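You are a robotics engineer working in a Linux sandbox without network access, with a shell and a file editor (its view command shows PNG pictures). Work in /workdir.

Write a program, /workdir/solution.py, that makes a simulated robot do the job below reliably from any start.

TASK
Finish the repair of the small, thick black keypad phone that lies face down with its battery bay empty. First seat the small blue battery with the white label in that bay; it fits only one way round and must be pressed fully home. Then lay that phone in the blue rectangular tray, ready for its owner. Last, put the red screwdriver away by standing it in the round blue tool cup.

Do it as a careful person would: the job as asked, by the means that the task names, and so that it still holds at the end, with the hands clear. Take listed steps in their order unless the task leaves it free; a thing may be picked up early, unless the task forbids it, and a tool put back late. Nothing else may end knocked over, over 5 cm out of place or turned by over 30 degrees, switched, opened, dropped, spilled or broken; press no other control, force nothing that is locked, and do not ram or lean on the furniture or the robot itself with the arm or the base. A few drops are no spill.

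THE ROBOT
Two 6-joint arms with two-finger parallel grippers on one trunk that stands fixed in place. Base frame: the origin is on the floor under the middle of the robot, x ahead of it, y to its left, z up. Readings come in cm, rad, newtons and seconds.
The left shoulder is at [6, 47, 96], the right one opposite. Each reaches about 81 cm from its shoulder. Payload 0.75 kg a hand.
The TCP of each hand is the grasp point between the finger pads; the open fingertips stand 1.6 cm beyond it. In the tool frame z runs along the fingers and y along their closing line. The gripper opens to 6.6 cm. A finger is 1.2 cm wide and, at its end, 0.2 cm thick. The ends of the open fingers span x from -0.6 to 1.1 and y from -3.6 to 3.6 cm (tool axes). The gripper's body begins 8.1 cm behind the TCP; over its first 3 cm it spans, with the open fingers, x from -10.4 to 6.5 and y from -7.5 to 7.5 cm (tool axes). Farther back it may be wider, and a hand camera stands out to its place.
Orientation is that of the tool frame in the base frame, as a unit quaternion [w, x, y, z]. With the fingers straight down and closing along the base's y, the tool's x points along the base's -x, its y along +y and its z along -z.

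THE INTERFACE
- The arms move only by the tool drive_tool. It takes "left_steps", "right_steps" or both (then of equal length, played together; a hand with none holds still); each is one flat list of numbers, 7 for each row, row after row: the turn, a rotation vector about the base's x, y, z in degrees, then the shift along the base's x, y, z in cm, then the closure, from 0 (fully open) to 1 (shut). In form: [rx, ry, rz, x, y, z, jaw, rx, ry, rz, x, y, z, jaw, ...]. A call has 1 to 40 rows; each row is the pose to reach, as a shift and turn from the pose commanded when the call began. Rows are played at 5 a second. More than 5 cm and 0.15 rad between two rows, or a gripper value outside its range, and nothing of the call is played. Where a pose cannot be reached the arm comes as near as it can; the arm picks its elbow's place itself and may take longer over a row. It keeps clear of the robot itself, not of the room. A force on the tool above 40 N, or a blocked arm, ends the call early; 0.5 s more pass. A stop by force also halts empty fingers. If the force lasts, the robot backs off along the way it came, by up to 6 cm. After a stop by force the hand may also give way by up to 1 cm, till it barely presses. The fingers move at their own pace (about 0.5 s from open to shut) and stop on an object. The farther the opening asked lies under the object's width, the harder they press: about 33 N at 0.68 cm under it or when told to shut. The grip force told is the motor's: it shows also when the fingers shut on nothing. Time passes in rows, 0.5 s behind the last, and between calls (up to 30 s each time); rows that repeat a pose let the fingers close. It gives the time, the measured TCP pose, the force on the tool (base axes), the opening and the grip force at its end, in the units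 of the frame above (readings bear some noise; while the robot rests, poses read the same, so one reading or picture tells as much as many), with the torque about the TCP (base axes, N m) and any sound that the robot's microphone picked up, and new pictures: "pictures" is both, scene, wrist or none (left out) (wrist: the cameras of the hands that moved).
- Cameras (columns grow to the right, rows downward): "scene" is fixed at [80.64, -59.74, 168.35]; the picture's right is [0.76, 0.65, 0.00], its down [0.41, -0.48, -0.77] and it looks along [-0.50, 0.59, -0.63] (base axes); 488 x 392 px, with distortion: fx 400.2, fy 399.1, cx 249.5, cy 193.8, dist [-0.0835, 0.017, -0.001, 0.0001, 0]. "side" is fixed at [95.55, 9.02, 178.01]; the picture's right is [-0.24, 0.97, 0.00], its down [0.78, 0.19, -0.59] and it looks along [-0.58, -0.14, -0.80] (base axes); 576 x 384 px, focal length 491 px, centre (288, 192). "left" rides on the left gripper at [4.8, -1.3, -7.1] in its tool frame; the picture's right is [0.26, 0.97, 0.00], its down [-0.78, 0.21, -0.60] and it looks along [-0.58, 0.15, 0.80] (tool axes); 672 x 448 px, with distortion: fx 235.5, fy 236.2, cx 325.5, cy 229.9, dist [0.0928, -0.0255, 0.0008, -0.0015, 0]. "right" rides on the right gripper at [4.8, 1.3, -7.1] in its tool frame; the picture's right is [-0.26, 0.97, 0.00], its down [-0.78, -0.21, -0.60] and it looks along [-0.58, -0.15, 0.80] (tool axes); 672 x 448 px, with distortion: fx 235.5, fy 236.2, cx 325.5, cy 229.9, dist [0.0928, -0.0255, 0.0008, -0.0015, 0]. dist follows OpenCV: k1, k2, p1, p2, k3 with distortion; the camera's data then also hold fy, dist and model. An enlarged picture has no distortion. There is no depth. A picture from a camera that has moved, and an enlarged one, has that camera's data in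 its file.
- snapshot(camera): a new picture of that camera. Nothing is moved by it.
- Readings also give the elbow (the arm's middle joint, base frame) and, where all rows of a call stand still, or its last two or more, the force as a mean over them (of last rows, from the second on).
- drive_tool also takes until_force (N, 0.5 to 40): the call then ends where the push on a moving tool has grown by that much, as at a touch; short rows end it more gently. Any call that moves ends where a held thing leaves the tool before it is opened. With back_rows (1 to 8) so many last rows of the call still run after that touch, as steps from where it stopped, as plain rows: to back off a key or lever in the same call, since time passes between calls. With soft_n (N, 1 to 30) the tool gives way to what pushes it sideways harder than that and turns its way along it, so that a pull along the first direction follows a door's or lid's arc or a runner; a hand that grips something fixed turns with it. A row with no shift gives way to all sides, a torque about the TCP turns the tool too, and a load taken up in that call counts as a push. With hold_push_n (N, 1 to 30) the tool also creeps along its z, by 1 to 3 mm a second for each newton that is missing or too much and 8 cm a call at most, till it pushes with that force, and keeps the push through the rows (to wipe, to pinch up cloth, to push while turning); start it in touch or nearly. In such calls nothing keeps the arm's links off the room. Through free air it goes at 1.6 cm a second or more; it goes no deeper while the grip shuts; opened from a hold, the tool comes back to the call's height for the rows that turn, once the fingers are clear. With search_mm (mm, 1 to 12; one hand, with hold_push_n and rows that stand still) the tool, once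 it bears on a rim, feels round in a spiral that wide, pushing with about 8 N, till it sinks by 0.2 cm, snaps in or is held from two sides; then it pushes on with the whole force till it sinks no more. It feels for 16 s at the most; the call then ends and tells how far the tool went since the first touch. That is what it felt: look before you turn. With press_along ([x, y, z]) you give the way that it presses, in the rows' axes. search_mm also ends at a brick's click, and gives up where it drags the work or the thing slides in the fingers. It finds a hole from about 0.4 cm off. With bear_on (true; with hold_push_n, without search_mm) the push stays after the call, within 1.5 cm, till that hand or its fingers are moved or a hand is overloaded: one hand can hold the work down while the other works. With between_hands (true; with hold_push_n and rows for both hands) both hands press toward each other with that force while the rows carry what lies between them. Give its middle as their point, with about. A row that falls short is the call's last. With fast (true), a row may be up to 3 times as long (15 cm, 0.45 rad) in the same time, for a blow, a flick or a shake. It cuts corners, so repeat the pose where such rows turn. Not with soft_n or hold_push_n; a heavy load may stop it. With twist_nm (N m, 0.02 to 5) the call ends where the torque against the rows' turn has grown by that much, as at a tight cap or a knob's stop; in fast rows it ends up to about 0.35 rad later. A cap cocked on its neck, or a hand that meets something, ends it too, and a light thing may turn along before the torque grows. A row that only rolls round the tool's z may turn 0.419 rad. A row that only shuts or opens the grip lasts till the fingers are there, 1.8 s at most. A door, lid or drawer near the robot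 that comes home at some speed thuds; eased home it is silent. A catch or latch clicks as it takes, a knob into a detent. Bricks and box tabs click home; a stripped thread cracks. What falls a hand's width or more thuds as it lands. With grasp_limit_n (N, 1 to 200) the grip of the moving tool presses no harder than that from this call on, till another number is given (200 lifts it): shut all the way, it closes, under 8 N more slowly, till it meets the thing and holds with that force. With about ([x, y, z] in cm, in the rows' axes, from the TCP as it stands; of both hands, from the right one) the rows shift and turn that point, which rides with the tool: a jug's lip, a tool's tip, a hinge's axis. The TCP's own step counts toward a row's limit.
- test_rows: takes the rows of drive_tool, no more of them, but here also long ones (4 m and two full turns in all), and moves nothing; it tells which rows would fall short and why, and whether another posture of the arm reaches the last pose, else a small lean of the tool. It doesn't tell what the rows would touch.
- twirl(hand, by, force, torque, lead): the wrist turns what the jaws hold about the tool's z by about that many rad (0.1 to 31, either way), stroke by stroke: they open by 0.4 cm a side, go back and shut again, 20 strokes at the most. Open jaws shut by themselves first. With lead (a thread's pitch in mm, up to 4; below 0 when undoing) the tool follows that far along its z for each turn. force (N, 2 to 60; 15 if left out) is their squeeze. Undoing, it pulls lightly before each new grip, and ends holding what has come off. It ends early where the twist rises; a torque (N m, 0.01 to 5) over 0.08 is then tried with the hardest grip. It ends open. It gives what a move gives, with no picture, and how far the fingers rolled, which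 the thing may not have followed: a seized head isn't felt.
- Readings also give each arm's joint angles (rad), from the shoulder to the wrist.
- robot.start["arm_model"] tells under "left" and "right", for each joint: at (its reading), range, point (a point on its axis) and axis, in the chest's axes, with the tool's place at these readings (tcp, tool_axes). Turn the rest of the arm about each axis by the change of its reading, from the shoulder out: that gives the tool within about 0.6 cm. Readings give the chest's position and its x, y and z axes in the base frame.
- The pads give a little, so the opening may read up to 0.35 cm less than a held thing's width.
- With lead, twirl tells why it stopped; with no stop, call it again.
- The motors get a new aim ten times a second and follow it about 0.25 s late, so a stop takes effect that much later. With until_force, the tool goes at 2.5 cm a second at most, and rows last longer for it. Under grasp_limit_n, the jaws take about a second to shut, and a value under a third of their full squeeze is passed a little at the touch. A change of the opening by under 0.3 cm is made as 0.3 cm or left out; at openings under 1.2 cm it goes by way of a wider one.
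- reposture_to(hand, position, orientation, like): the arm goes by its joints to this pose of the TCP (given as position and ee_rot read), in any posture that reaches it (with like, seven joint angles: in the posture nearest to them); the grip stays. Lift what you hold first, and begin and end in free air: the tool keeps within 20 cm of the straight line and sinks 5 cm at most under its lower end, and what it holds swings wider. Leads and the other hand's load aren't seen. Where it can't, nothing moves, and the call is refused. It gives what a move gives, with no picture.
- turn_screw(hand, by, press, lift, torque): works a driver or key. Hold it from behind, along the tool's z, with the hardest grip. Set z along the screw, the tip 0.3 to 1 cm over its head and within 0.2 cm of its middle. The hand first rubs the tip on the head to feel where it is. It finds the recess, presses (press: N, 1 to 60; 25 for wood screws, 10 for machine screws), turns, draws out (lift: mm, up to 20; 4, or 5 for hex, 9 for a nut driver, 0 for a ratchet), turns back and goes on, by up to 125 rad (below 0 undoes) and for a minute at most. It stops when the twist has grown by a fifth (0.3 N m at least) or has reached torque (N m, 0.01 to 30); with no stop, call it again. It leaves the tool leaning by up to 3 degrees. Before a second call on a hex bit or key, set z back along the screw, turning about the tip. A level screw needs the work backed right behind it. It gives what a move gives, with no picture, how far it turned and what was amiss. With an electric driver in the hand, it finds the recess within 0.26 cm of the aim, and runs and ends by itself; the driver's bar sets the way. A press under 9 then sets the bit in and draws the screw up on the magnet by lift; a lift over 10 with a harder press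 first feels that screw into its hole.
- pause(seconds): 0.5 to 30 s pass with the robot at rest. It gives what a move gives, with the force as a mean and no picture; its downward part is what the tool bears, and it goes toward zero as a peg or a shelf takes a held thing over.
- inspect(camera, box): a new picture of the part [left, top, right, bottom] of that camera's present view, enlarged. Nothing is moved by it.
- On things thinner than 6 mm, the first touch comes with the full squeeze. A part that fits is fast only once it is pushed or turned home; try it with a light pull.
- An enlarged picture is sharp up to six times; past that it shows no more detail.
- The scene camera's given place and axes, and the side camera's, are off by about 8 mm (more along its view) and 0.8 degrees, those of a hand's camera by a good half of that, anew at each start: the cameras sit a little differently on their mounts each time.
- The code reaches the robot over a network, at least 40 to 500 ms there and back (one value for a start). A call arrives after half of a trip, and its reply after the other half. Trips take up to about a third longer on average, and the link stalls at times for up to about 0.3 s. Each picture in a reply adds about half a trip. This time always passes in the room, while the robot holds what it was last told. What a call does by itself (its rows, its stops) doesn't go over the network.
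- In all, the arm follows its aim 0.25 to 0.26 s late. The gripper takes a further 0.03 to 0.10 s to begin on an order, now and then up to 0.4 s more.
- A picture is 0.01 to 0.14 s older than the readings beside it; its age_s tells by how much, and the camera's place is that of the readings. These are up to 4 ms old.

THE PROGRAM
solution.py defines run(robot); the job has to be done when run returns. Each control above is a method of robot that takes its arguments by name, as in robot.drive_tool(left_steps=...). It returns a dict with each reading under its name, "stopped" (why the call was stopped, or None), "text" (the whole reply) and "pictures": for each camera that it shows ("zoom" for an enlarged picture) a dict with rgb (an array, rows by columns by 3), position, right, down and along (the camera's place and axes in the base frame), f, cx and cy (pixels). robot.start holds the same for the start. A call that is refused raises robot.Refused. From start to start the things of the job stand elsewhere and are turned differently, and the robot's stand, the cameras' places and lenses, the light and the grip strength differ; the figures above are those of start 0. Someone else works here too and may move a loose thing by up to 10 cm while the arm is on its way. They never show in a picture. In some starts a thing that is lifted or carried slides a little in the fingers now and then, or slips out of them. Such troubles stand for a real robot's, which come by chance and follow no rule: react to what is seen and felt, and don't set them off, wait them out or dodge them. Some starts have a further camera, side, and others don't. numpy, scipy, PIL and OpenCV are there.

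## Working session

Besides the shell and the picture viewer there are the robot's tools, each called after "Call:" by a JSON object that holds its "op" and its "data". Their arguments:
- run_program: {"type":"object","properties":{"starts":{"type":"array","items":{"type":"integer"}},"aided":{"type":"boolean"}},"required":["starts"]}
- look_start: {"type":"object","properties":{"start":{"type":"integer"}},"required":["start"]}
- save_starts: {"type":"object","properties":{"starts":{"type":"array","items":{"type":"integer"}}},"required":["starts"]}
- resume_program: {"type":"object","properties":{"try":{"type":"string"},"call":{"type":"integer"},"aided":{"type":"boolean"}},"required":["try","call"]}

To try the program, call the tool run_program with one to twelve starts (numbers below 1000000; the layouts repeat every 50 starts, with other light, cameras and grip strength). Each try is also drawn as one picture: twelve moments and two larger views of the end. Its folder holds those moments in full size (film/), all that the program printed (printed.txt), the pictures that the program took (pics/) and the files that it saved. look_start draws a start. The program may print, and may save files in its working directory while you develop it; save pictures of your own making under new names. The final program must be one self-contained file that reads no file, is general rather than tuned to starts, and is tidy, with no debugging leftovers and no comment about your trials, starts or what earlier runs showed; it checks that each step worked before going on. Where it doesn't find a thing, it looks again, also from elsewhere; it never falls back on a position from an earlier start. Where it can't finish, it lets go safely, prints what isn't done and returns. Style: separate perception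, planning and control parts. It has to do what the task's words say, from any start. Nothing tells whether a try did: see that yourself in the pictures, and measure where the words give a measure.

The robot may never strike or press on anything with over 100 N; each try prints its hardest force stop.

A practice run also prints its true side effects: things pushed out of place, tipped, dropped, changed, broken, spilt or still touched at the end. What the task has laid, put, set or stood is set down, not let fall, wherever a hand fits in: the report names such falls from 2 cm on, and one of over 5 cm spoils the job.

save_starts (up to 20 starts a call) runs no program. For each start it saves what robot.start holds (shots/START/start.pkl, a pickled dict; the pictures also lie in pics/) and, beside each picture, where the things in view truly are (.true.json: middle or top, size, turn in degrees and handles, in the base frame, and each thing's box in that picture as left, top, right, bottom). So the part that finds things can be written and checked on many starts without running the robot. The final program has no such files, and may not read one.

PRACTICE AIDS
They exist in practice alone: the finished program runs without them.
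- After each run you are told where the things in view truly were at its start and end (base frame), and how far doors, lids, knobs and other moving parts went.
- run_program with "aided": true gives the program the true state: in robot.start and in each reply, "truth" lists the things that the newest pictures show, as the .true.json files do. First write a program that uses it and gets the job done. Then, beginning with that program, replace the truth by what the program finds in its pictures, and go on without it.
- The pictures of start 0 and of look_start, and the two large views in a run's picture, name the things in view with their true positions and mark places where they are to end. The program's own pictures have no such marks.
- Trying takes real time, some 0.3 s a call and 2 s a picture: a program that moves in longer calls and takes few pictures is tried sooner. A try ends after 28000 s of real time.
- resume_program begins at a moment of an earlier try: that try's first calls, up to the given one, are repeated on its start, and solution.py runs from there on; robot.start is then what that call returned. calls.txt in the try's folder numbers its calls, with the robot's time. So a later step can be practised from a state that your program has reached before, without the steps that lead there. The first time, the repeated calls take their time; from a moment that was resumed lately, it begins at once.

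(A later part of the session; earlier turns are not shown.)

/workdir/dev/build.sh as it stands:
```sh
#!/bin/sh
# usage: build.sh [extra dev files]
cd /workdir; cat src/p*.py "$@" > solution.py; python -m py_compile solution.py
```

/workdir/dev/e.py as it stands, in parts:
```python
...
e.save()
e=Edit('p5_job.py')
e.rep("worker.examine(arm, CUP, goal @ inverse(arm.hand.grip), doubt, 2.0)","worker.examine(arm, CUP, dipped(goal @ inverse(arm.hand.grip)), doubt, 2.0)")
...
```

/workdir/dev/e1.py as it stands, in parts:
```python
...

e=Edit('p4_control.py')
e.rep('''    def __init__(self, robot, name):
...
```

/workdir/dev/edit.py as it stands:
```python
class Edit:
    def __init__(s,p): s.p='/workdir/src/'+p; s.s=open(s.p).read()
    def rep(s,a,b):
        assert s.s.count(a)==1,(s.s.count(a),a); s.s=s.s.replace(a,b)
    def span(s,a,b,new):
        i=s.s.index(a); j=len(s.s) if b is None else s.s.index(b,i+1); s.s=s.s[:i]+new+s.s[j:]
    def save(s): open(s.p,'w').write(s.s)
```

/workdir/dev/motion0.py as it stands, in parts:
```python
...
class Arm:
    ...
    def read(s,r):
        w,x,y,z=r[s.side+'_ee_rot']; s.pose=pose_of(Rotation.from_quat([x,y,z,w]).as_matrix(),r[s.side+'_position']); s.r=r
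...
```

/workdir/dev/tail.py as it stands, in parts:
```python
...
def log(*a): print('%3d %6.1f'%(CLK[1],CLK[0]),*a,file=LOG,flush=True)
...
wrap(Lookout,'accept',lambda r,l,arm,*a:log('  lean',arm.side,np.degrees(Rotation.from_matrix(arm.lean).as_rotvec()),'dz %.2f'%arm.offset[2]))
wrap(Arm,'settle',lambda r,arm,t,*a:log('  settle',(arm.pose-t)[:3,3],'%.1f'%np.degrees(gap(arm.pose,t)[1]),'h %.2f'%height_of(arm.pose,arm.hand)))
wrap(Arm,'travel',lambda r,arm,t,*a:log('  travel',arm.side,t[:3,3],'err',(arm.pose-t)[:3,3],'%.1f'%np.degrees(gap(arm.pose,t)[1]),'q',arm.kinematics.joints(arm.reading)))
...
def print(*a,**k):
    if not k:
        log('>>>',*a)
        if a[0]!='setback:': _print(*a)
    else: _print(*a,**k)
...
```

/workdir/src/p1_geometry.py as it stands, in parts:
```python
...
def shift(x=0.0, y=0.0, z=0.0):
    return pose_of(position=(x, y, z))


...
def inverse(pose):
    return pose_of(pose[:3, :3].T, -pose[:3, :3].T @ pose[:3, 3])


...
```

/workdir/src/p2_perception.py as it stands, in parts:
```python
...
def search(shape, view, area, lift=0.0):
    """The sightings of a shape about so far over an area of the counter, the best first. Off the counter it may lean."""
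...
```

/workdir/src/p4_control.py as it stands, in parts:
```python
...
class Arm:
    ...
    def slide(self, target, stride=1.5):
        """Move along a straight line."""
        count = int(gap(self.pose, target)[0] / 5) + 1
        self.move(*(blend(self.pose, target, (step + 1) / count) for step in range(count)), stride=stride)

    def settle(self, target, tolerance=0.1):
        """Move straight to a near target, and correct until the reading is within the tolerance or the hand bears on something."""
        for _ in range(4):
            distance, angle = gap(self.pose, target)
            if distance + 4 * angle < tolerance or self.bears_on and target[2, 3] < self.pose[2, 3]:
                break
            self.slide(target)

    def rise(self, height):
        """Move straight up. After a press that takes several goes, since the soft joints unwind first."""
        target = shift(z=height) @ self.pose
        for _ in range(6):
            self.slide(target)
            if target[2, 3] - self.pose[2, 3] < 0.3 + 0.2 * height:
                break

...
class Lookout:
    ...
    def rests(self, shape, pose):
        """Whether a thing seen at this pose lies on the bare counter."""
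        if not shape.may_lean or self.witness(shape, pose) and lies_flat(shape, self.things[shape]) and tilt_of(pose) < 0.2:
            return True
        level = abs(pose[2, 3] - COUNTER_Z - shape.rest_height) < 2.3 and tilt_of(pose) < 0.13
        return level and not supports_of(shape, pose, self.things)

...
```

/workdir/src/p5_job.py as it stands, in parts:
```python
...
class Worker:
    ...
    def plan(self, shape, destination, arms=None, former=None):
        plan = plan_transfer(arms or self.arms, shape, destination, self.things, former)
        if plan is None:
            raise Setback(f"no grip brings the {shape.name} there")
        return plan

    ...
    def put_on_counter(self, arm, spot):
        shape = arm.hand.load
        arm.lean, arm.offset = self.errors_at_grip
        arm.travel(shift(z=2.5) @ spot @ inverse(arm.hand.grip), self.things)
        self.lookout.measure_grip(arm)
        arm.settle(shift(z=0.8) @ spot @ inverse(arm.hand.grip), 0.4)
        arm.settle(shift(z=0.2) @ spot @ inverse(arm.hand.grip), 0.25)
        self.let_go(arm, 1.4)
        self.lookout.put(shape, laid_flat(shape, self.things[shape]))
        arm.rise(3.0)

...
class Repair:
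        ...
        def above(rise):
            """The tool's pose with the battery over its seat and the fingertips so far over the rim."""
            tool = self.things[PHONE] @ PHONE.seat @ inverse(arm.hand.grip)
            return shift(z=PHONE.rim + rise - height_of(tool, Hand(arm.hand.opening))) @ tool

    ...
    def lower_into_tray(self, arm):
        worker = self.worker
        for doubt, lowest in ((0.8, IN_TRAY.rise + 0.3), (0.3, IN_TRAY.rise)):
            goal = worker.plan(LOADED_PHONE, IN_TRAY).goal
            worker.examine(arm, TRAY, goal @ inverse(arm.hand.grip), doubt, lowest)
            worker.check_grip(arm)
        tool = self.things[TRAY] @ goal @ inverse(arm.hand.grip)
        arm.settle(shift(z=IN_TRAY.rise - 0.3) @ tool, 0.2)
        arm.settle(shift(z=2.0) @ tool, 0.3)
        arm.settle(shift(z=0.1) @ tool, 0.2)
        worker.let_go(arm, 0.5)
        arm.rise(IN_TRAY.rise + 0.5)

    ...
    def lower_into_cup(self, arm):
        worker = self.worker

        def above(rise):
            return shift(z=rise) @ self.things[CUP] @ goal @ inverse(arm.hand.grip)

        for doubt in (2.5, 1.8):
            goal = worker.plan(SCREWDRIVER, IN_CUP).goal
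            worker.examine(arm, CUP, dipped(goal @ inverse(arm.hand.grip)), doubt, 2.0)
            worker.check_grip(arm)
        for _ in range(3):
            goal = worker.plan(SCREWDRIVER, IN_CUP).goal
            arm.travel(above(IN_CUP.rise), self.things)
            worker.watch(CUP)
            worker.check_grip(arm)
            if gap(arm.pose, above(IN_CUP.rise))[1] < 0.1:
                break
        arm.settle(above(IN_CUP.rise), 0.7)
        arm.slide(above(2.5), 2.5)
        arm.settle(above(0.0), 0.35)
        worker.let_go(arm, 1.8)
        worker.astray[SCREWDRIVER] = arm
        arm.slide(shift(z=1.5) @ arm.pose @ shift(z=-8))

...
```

View /workdir/dev/m.png

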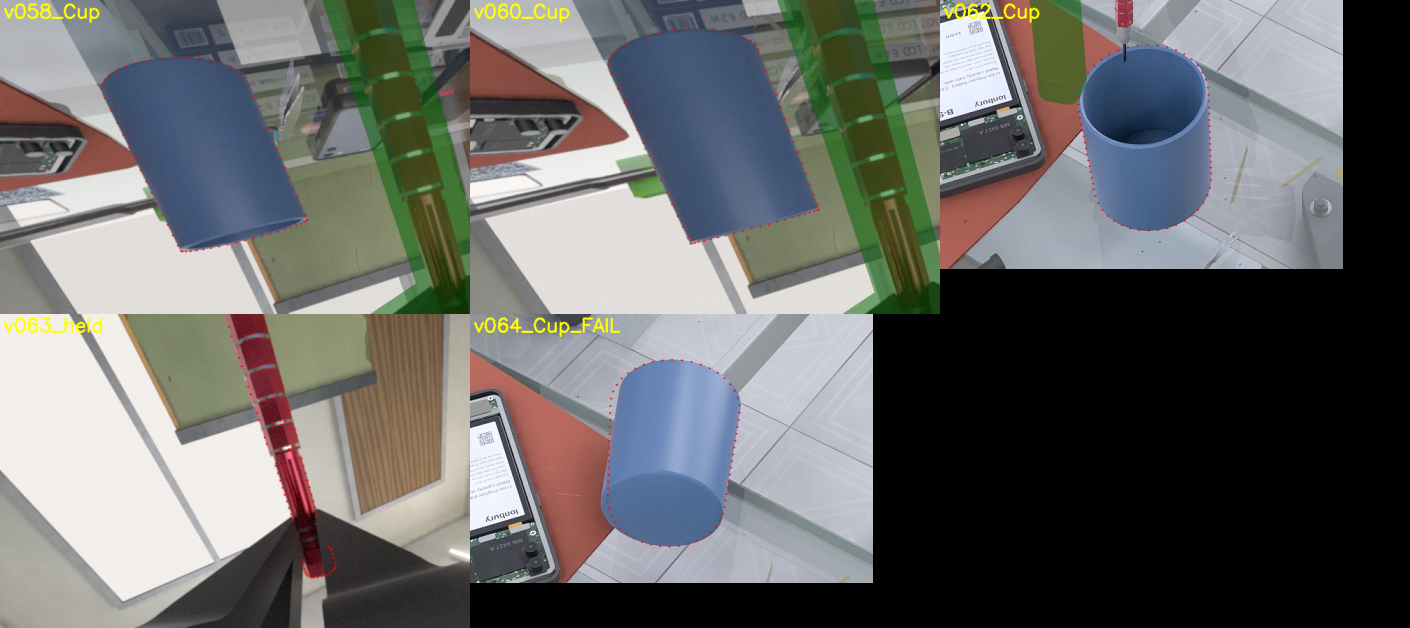

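```bash
cd /workdir/dev; cat > t_stall.py <<'E'
import glob,re,numpy as np,sys
from collections import Counter
C=Counter(); N=Counter()
for run in sorted(sum([glob.glob('/workdir/runs/%s_*'%p) for p in sys.argv[1:]],[])):
    try: L=open(run+'/log.txt').read().split('\n')
    except: continue
    seq=[]; plan=''; force=''
    for i,l in enumerate(L):
        if 'PLAN' in l: plan=l.split('PLAN')[1][:40]
        if 'FORCE' in l: force=l.split('FORCE')[1]; continue
        m=re.search(r'    slide \[(.*?)\]',l)
        if m: seq.append(float(m.group(1).split()[2])); continue
        if '  settle' in l:
            N[len(seq)]+=1
            st=[k for k in range(1,len(seq)) if seq[k-1]>0.25 and seq[k]>0.7*seq[k-1]]
            if st:
                nxt=[x for x in L[i+1:i+4] if x.strip()]
                print(run[14:],l[:3],seq,l.split(' h ')[1],'|',plan.split()[0] if plan else '', '|',force,'|',' / '.join(x[10:45].strip() for x in nxt))
        seq=[]; force=''
print(N)
E
python t_stall.py 020 021 027 030 031 | cut -c1-230
```

```text
020_start37  58 [-0.13, -0.26, 0.29, 0.26] 2.08 | battery |  | v022_held sup 0.98 seen 0.89 delta / v023_Phone doubt 0.3 sup 0.98 seen / lean right [ 0.36  2.26 -2.39] d
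020_start42 144 [0.27, 0.2, 0.19, 0.19] 0.07 | screwdriver |  | GRIP 0.67 / slide [ 0.13  0.01 -0.71] 0.5 / slide [-0.03 -0.02 -0.27] 0.5
020_start44  34 [0.26, 0.31, 0.04, -0.08] 0.20 | phone |  | v013_Phone doubt 0.3 sup 0.95 seen / lean left [ 1.17  1.49 -2.19] dz / slide [ 0.05 -0.08  0.1 ] 0.3
020_start46  28 [0.08, 0.2, 0.32, 0.23] 0.32 | battery |  | v010_Batter doubt 0.3 sup 1.00 see / lean right [ 0.58 -1.01 -0.6 ] d / slide [ 0.09  0.11 -0.02] 0.2
021_start101 171 [0.3, 0.29, -0.12] 1.56 | screwdriver |  | LET GO / slide [ 0.08  0.29 -0.46] 0.2 / travel right [ 25.   -40.88 113.
021_start104 187 [0.41, 0.42, 0.42, 0.41] 0.67 | phone |  left [5.4, -3.7, 13.5] | LET GO / slide [-0.04  0.08 -1.04] 1.1 / viewpoint ['tray', 'phone w'] [-
021_start122 160 [0.27, 0.28, 0.26, 0.25] 0.39 | screwdriver |  | LET GO / slide [-0.24  0.19 -1.43] 1.9 / slide [-0.06 -0.07 -0.15] 0.3
021_start135  69 [0.26, 0.2, -0.03] 0.06 | battery |  | v027_Batter doubt 0.3 sup 1.00 see / lean right [ 0.58 -0.87  1.91] d / settle [ 0.    0.02 -0.04] 0.2 h
027_start101 198 [0.5, 0.27, 0.27, 0.26] 0.41 | screwdriver |  | LET GO / slide [ 0.01  0.03 -1.  ] 1.0 / slide [ 0.07  0.09 -0.43] 0.3
027_start101 232 [0.37, 0.35, 0.34, 0.34] 0.41 | screwdriver |  | LET GO / slide [-0.62 -0.43 -1.92] 2.9 / slide [ 0.07  0.15 -0.11] 0.1
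027_start101 273 [0.54, 0.53, 0.52, 0.51] 0.44 | screwdriver |  right [-4.0, -0.6, 15.3] | LET GO / slide [ 0.   -0.19 -1.56] 1.6 / slide [ 0.01 -0.05 -0.99] 1.3
027_start101 313 [0.59, 0.58, 0.57] 0.40 | screwdriver |  right [0.9, 5.1, 16.2] | LET GO / slide [-0.23 -0.19 -1.55] 1.7 / slide [ 0.02  0.   -0.73] 0.9
027_start101 352 [0.34, 0.31, 0.3, 0.3] 0.41 | screwdriver |  | LET GO / slide [-0.12 -0.07 -1.24] 1.4 / slide [ 0.    0.02 -0.28] 0.5
027_start101 407 [0.46, 0.48, 0.45, 0.44] 0.47 | screwdriver |  right [2.7, 9.8, 12.1] | FORCE right [-0.7, 4.2, 12.2] / LET GO / slide [ 0.05 -0.19 -1.32] 0.9
027_start101 447 [0.41, 0.38, 0.38, 0.4] 0.43 | screwdriver |  | LET GO / slide [-0.08  0.05 -1.02] 0.7 / slide [ 0.04  0.08 -0.42] 0.6
027_start101 492 [0.29, 0.29, 0.29, 0.29] 0.34 | screwdriver |  | LET GO / slide [-0.02 -0.28 -1.29] 1.3 / slide [ 0.1   0.21 -0.25] 0.3
027_start101 538 [0.36, 0.37, 0.36, 0.36] 0.49 | screwdriver |  | LET GO / slide [-0.02  0.08 -1.43] 1.2 / slide [ 0.02  0.09 -0.24] 0.1
027_start101 579 [0.5, 0.47, 0.47] 0.41 | screwdriver |  right [5.2, 11.8, 15.3] | LET GO / slide [-0.13 -0.02 -1.41] 1.4 / slide [ 0.02 -0.09 -0.62] 0.8
027_start101 621 [0.35, 0.37, 0.36, 0.36] 0.48 | screwdriver |  | LET GO / slide [ 0.02 -0.08 -1.53] 1.3 / slide [-0.01  0.1  -0.19] 0.3
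027_start101 684 [0.35, 0.31, 0.3] 0.33 | screwdriver |  right [6.4, 14.2, 15.3] | LET GO / slide [ 0.03 -0.01 -1.27] 1.1 / slide [ 0.1   0.06 -0.27] 0.1
027_start104 188 [-0.02, 0.5, 0.48, 0.46, 0.43] 1.26 | screwdriver |  | LET GO / slide [ 0.08 -0.2  -1.37] 1.3 / travel left [ 25.    40.88 113.
027_start121 164 [0.22, 0.36, 0.26, 0.23] 0.11 | screwdriver |  | GRIP 0.67 / slide [-0.07  0.18 -1.03] 1.2 / slide [-0.04  0.01 -0.16] 0.5
027_start121 182 [0.27, 0.3, 0.24, 0.24] 0.42 | screwdriver |  | LET GO / slide [-0.18  0.   -1.11] 1.4 / slide [ 0.03 -0.01 -0.45] 0.4
027_start121 228 [0.41, 0.4, 0.41, 0.4] 0.41 | screwdriver |  left [4.9, -10.9, 15.8] | LET GO / slide [-0.32  0.17 -1.21] 1.8 / slide [ 0.04 -0.02 -0.49] 0.5
027_start131  26 [0.3, 0.27, 0.08] 2.18 | phone |  | slide [-0.08  0.02  0.01] 0.2 / slide [-0.05  0.02 -0.12] 0.2 / slide [ 0.02 -0.07 -0.02] 0.2
027_start136 223 [0.43, 0.43, 0.44, 0.43] 0.28 | screwdriver |  left [-0.4, -0.7, 14.2] | FORCE left [6.4, -11.6, 12.3] / LET GO / slide [-0.32  0.09 -1.34] 1.6
027_start140  48 [0.25, 0.27, 0.33, 0.03] 0.18 | phone |  | LET GO / slide [ 0.07 -0.2  -0.44] 0.4 / PLAN battery right cost 0.4 y 0.0
027_start140 126 [0.36, 0.52, -0.21, -0.04] 0.25 | phone |  | v038_Loaded doubt 0.3 sup 1.00 see / lean left [ 1.14 -2.3  -0.03] dz / slide [-0.   -0.11 -0.12] 0.1
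027_start140 166 [0.48, 0.43, -0.1] 1.29 | screwdriver |  | slide [-0.02  0.01  0.15] 0.2 / slide [ 0.05 -0.06  0.17] 0.3 / slide [ 0.02 -0.04  0.16] 0.2
027_start140 196 [0.7, 0.71] 0.52 | screwdriver |  left [6.2, -1.5, 18.6] | FORCE left [4.0, -5.1, 13.7] / LET GO / slide [-0.07  0.42 -1.78] 2.4
027_start147  40 [0.44, 0.44, 0.43, 0.4] 0.57 | phone |  right [8.8, 9.5, 16.0] | LET GO / slide [ 0.32 -0.49 -1.51] 1.9 / slide [ 0.08 -0.08 -0.94] 1.1
027_start198  82 [0.39, 0.37, -0.12] 1.75 | battery |  | HEARD  snap / FORCE right [8.3, 15.1, 14.0] / PRESS 8 True h 1.52
030_start155 147 [0.26, 0.33, -0.1] 0.72 | screwdriver |  | LET GO / slide [ 0.07 -0.32 -0.59] 0.9 / travel left [ 25.    40.87 113.
030_start156  43 [0.4, 0.38, 0.39, 0.37] 0.53 | phone |  | LET GO / slide [-0.23  0.48 -1.99] 2.2 / slide [ 0.12 -0.09  0.  ] 0.2
030_start158 162 [0.28, 0.28] 1.11 | screwdriver |  | LET GO / slide [ 0.1  -0.07 -0.73] 0.8 / travel left [ 25.    40.89 113.
031_start156  46 [0.62, 0.62, 0.62, 0.62] 0.75 | phone |  | FORCE left [2.9, -4.6, 11.3] / LET GO / slide [-0.56  0.4  -2.47] 3.0
031_start156 148 [0.74, 0.73, 0.71] 1.00 | phone |  left [-7.3, 4.7, 19.4] | LET GO / slide [-0.1   0.09 -1.58] 1.8 / slide [ 0.03 -0.01 -0.02] 0.1
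031_start165 134 [0.33, 0.27, 0.03, -0.02] 0.02 | screwdriver |  | GRIP 0.68 / slide [ 0.   -0.01 -0.34] 0.6 / v046_held sup 0.85 seen 0.88 delta
031_start167  30 [0.48, 0.54, 0.1, -0.12] 0.16 | phone |  | v010_Phone doubt 0.3 sup 1.00 seen / lean left [-1.67 -1.41  2.93] dz / slide [ 0.01  0.02 -0.12] 0.3
031_start168  73 [0.26, 0.31, -0.04] 1.43 | battery |  | v025_held sup 0.97 seen 0.83 delta / v026_Phone doubt 0.3 sup 1.00 seen / lean right [ 0.84 -1.43  5.01] d
031_start172 149 [0.27, 0.31, 0.07] 1.60 | screwdriver |  | slide [-0.22 -0.37  0.08] 0.4 / slide [ 0.07 -0.01  0.01] 0.5 / slide [ 0.04  0.1  -0.01] 0.4
031_start172 164 [0.32, 0.25, 0.25, 0.25] 0.36 | screwdriver |  | LET GO / slide [-0.22  0.07 -1.75] 1.7 / slide [-0.01 -0.2   0.02] 0.7
031_start172 203 [0.31, 0.71, 0.7, 0.68, 0.66] 1.50 | screwdriver |  | LET GO / slide [-0.   -0.05 -1.79] 1.7 / travel right [ 25.   -40.89 113.
Counter({1: 531, 0: 448, 2: 306, 4: 226, 3: 133, 5: 2})
```

```bash
cd /workdir/dev; python - <<'E'
from edit import Edit
e=Edit('p4_control.py')
e.rep('''    def settle(self, target, tolerance=0.1):
        """Move straight to a near target, and correct until the reading is within the tolerance or the hand bears on something."""
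        for _ in range(4):
''','''    def settle(self, target, tolerance=0.1, goes=4):
        """Move straight to a near target, and correct until the reading is within the tolerance or the hand bears on something."""
        for _ in range(goes):
''')
e.rep('''    def rise(self, height):
''','''    def touch_down(self, target, tolerance):
        """Lower the load to where it rests. It may touch early, and then every correction only adds to the push."""
        self.settle(target, tolerance, goes=2)

    def rise(self, height):
''')
e.save()
e=Edit('p5_job.py')
e.rep('arm.settle(shift(z=0.2) @ spot @ inverse(arm.hand.grip), 0.25)','arm.touch_down(shift(z=0.2) @ spot @ inverse(arm.hand.grip), 0.25)')
e.rep('arm.settle(shift(z=0.1) @ tool, 0.2)\n        worker.let_go','arm.touch_down(shift(z=0.1) @ tool, 0.2)\n        worker.let_go')
e.rep('arm.settle(above(0.0), 0.35)','arm.touch_down(above(0.0), 0.35)')
e.rep('arm.slide(shift(z=1.5) @ arm.pose @ shift(z=-8))','arm.rise(1.5)\n        arm.slide(shift(z=1.0) @ arm.pose @ shift(z=-8))')
e.save()
E
cat > /workdir/dev/patch_tail.py <<'E'
E
sed -i "s/^wrap(Arm,'settle',lambda r,arm,t,\*a:/wrap(Arm,'settle',lambda r,arm,t,*a,**k:/" tail.py; grep -n "'settle'" tail.py; rm patch_tail.py; cd /workdir; dev/build.sh dev/tail.py; grep -n -E "v0[0-9]+_.*FAIL" runs/031_start1{56,57,63,64,65,66,67,68,69,70,71}/log.txt | cut -c1-120
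```

```text
51:wrap(Arm,'settle',lambda r,arm,t,*a,**k:log('  settle',(arm.pose-t)[:3,3],'%.1f'%np.degrees(gap(arm.pose,t)[1]),'h %.2f'%height_of(arm.pose,arm.hand)))
runs/031_start156/log.txt:17: 15   26.9 v007_Phone_FAIL doubt 2.2138156080222107
runs/031_start156/log.txt:184:137  213.7 v048_Screwd_FAIL doubt 2.629304737828591
runs/031_start156/log.txt:211:155  239.7 v054_Loaded_FAIL doubt 2.5440124235322212
runs/031_start156/log.txt:233:172  256.6 v063_Tray_FAIL doubt 1.0614358739269496
runs/031_start157/log.txt:119: 88  129.5 v030_Tray_FAIL doubt 2.0116867741207107
runs/031_start164/log.txt:8:  8   13.8 v002_Phone_FAIL doubt 2.0
runs/031_start164/log.txt:9:  9   13.8 v003_Phone_FAIL doubt 2.0
runs/031_start165/log.txt:8:  7   12.4 v002_Phone_FAIL doubt 2.0
runs/031_start166/log.txt:179:124  182.0 v044_Tray_FAIL doubt 2.862223806820334
runs/031_start166/log.txt:189:132  186.6 v048_Tray_FAIL doubt 0.9616164696865024
runs/031_start168/log.txt:163:122  204.8 v037_Tray_FAIL doubt 2.0049965800834095
runs/031_start170/log.txt:125: 90  138.8 v031_Tray_FAIL doubt 1.9762556352533178
runs/031_start171/log.txt:11: 12   22.9 v005_Screwd_FAIL doubt 2.0
runs/031_start171/log.txt:12: 13   22.9 v006_Screwd_FAIL doubt 2.0
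runs/031_start171/log.txt:154:113  193.6 v039_Tray_FAIL doubt 2.00608851292145
```

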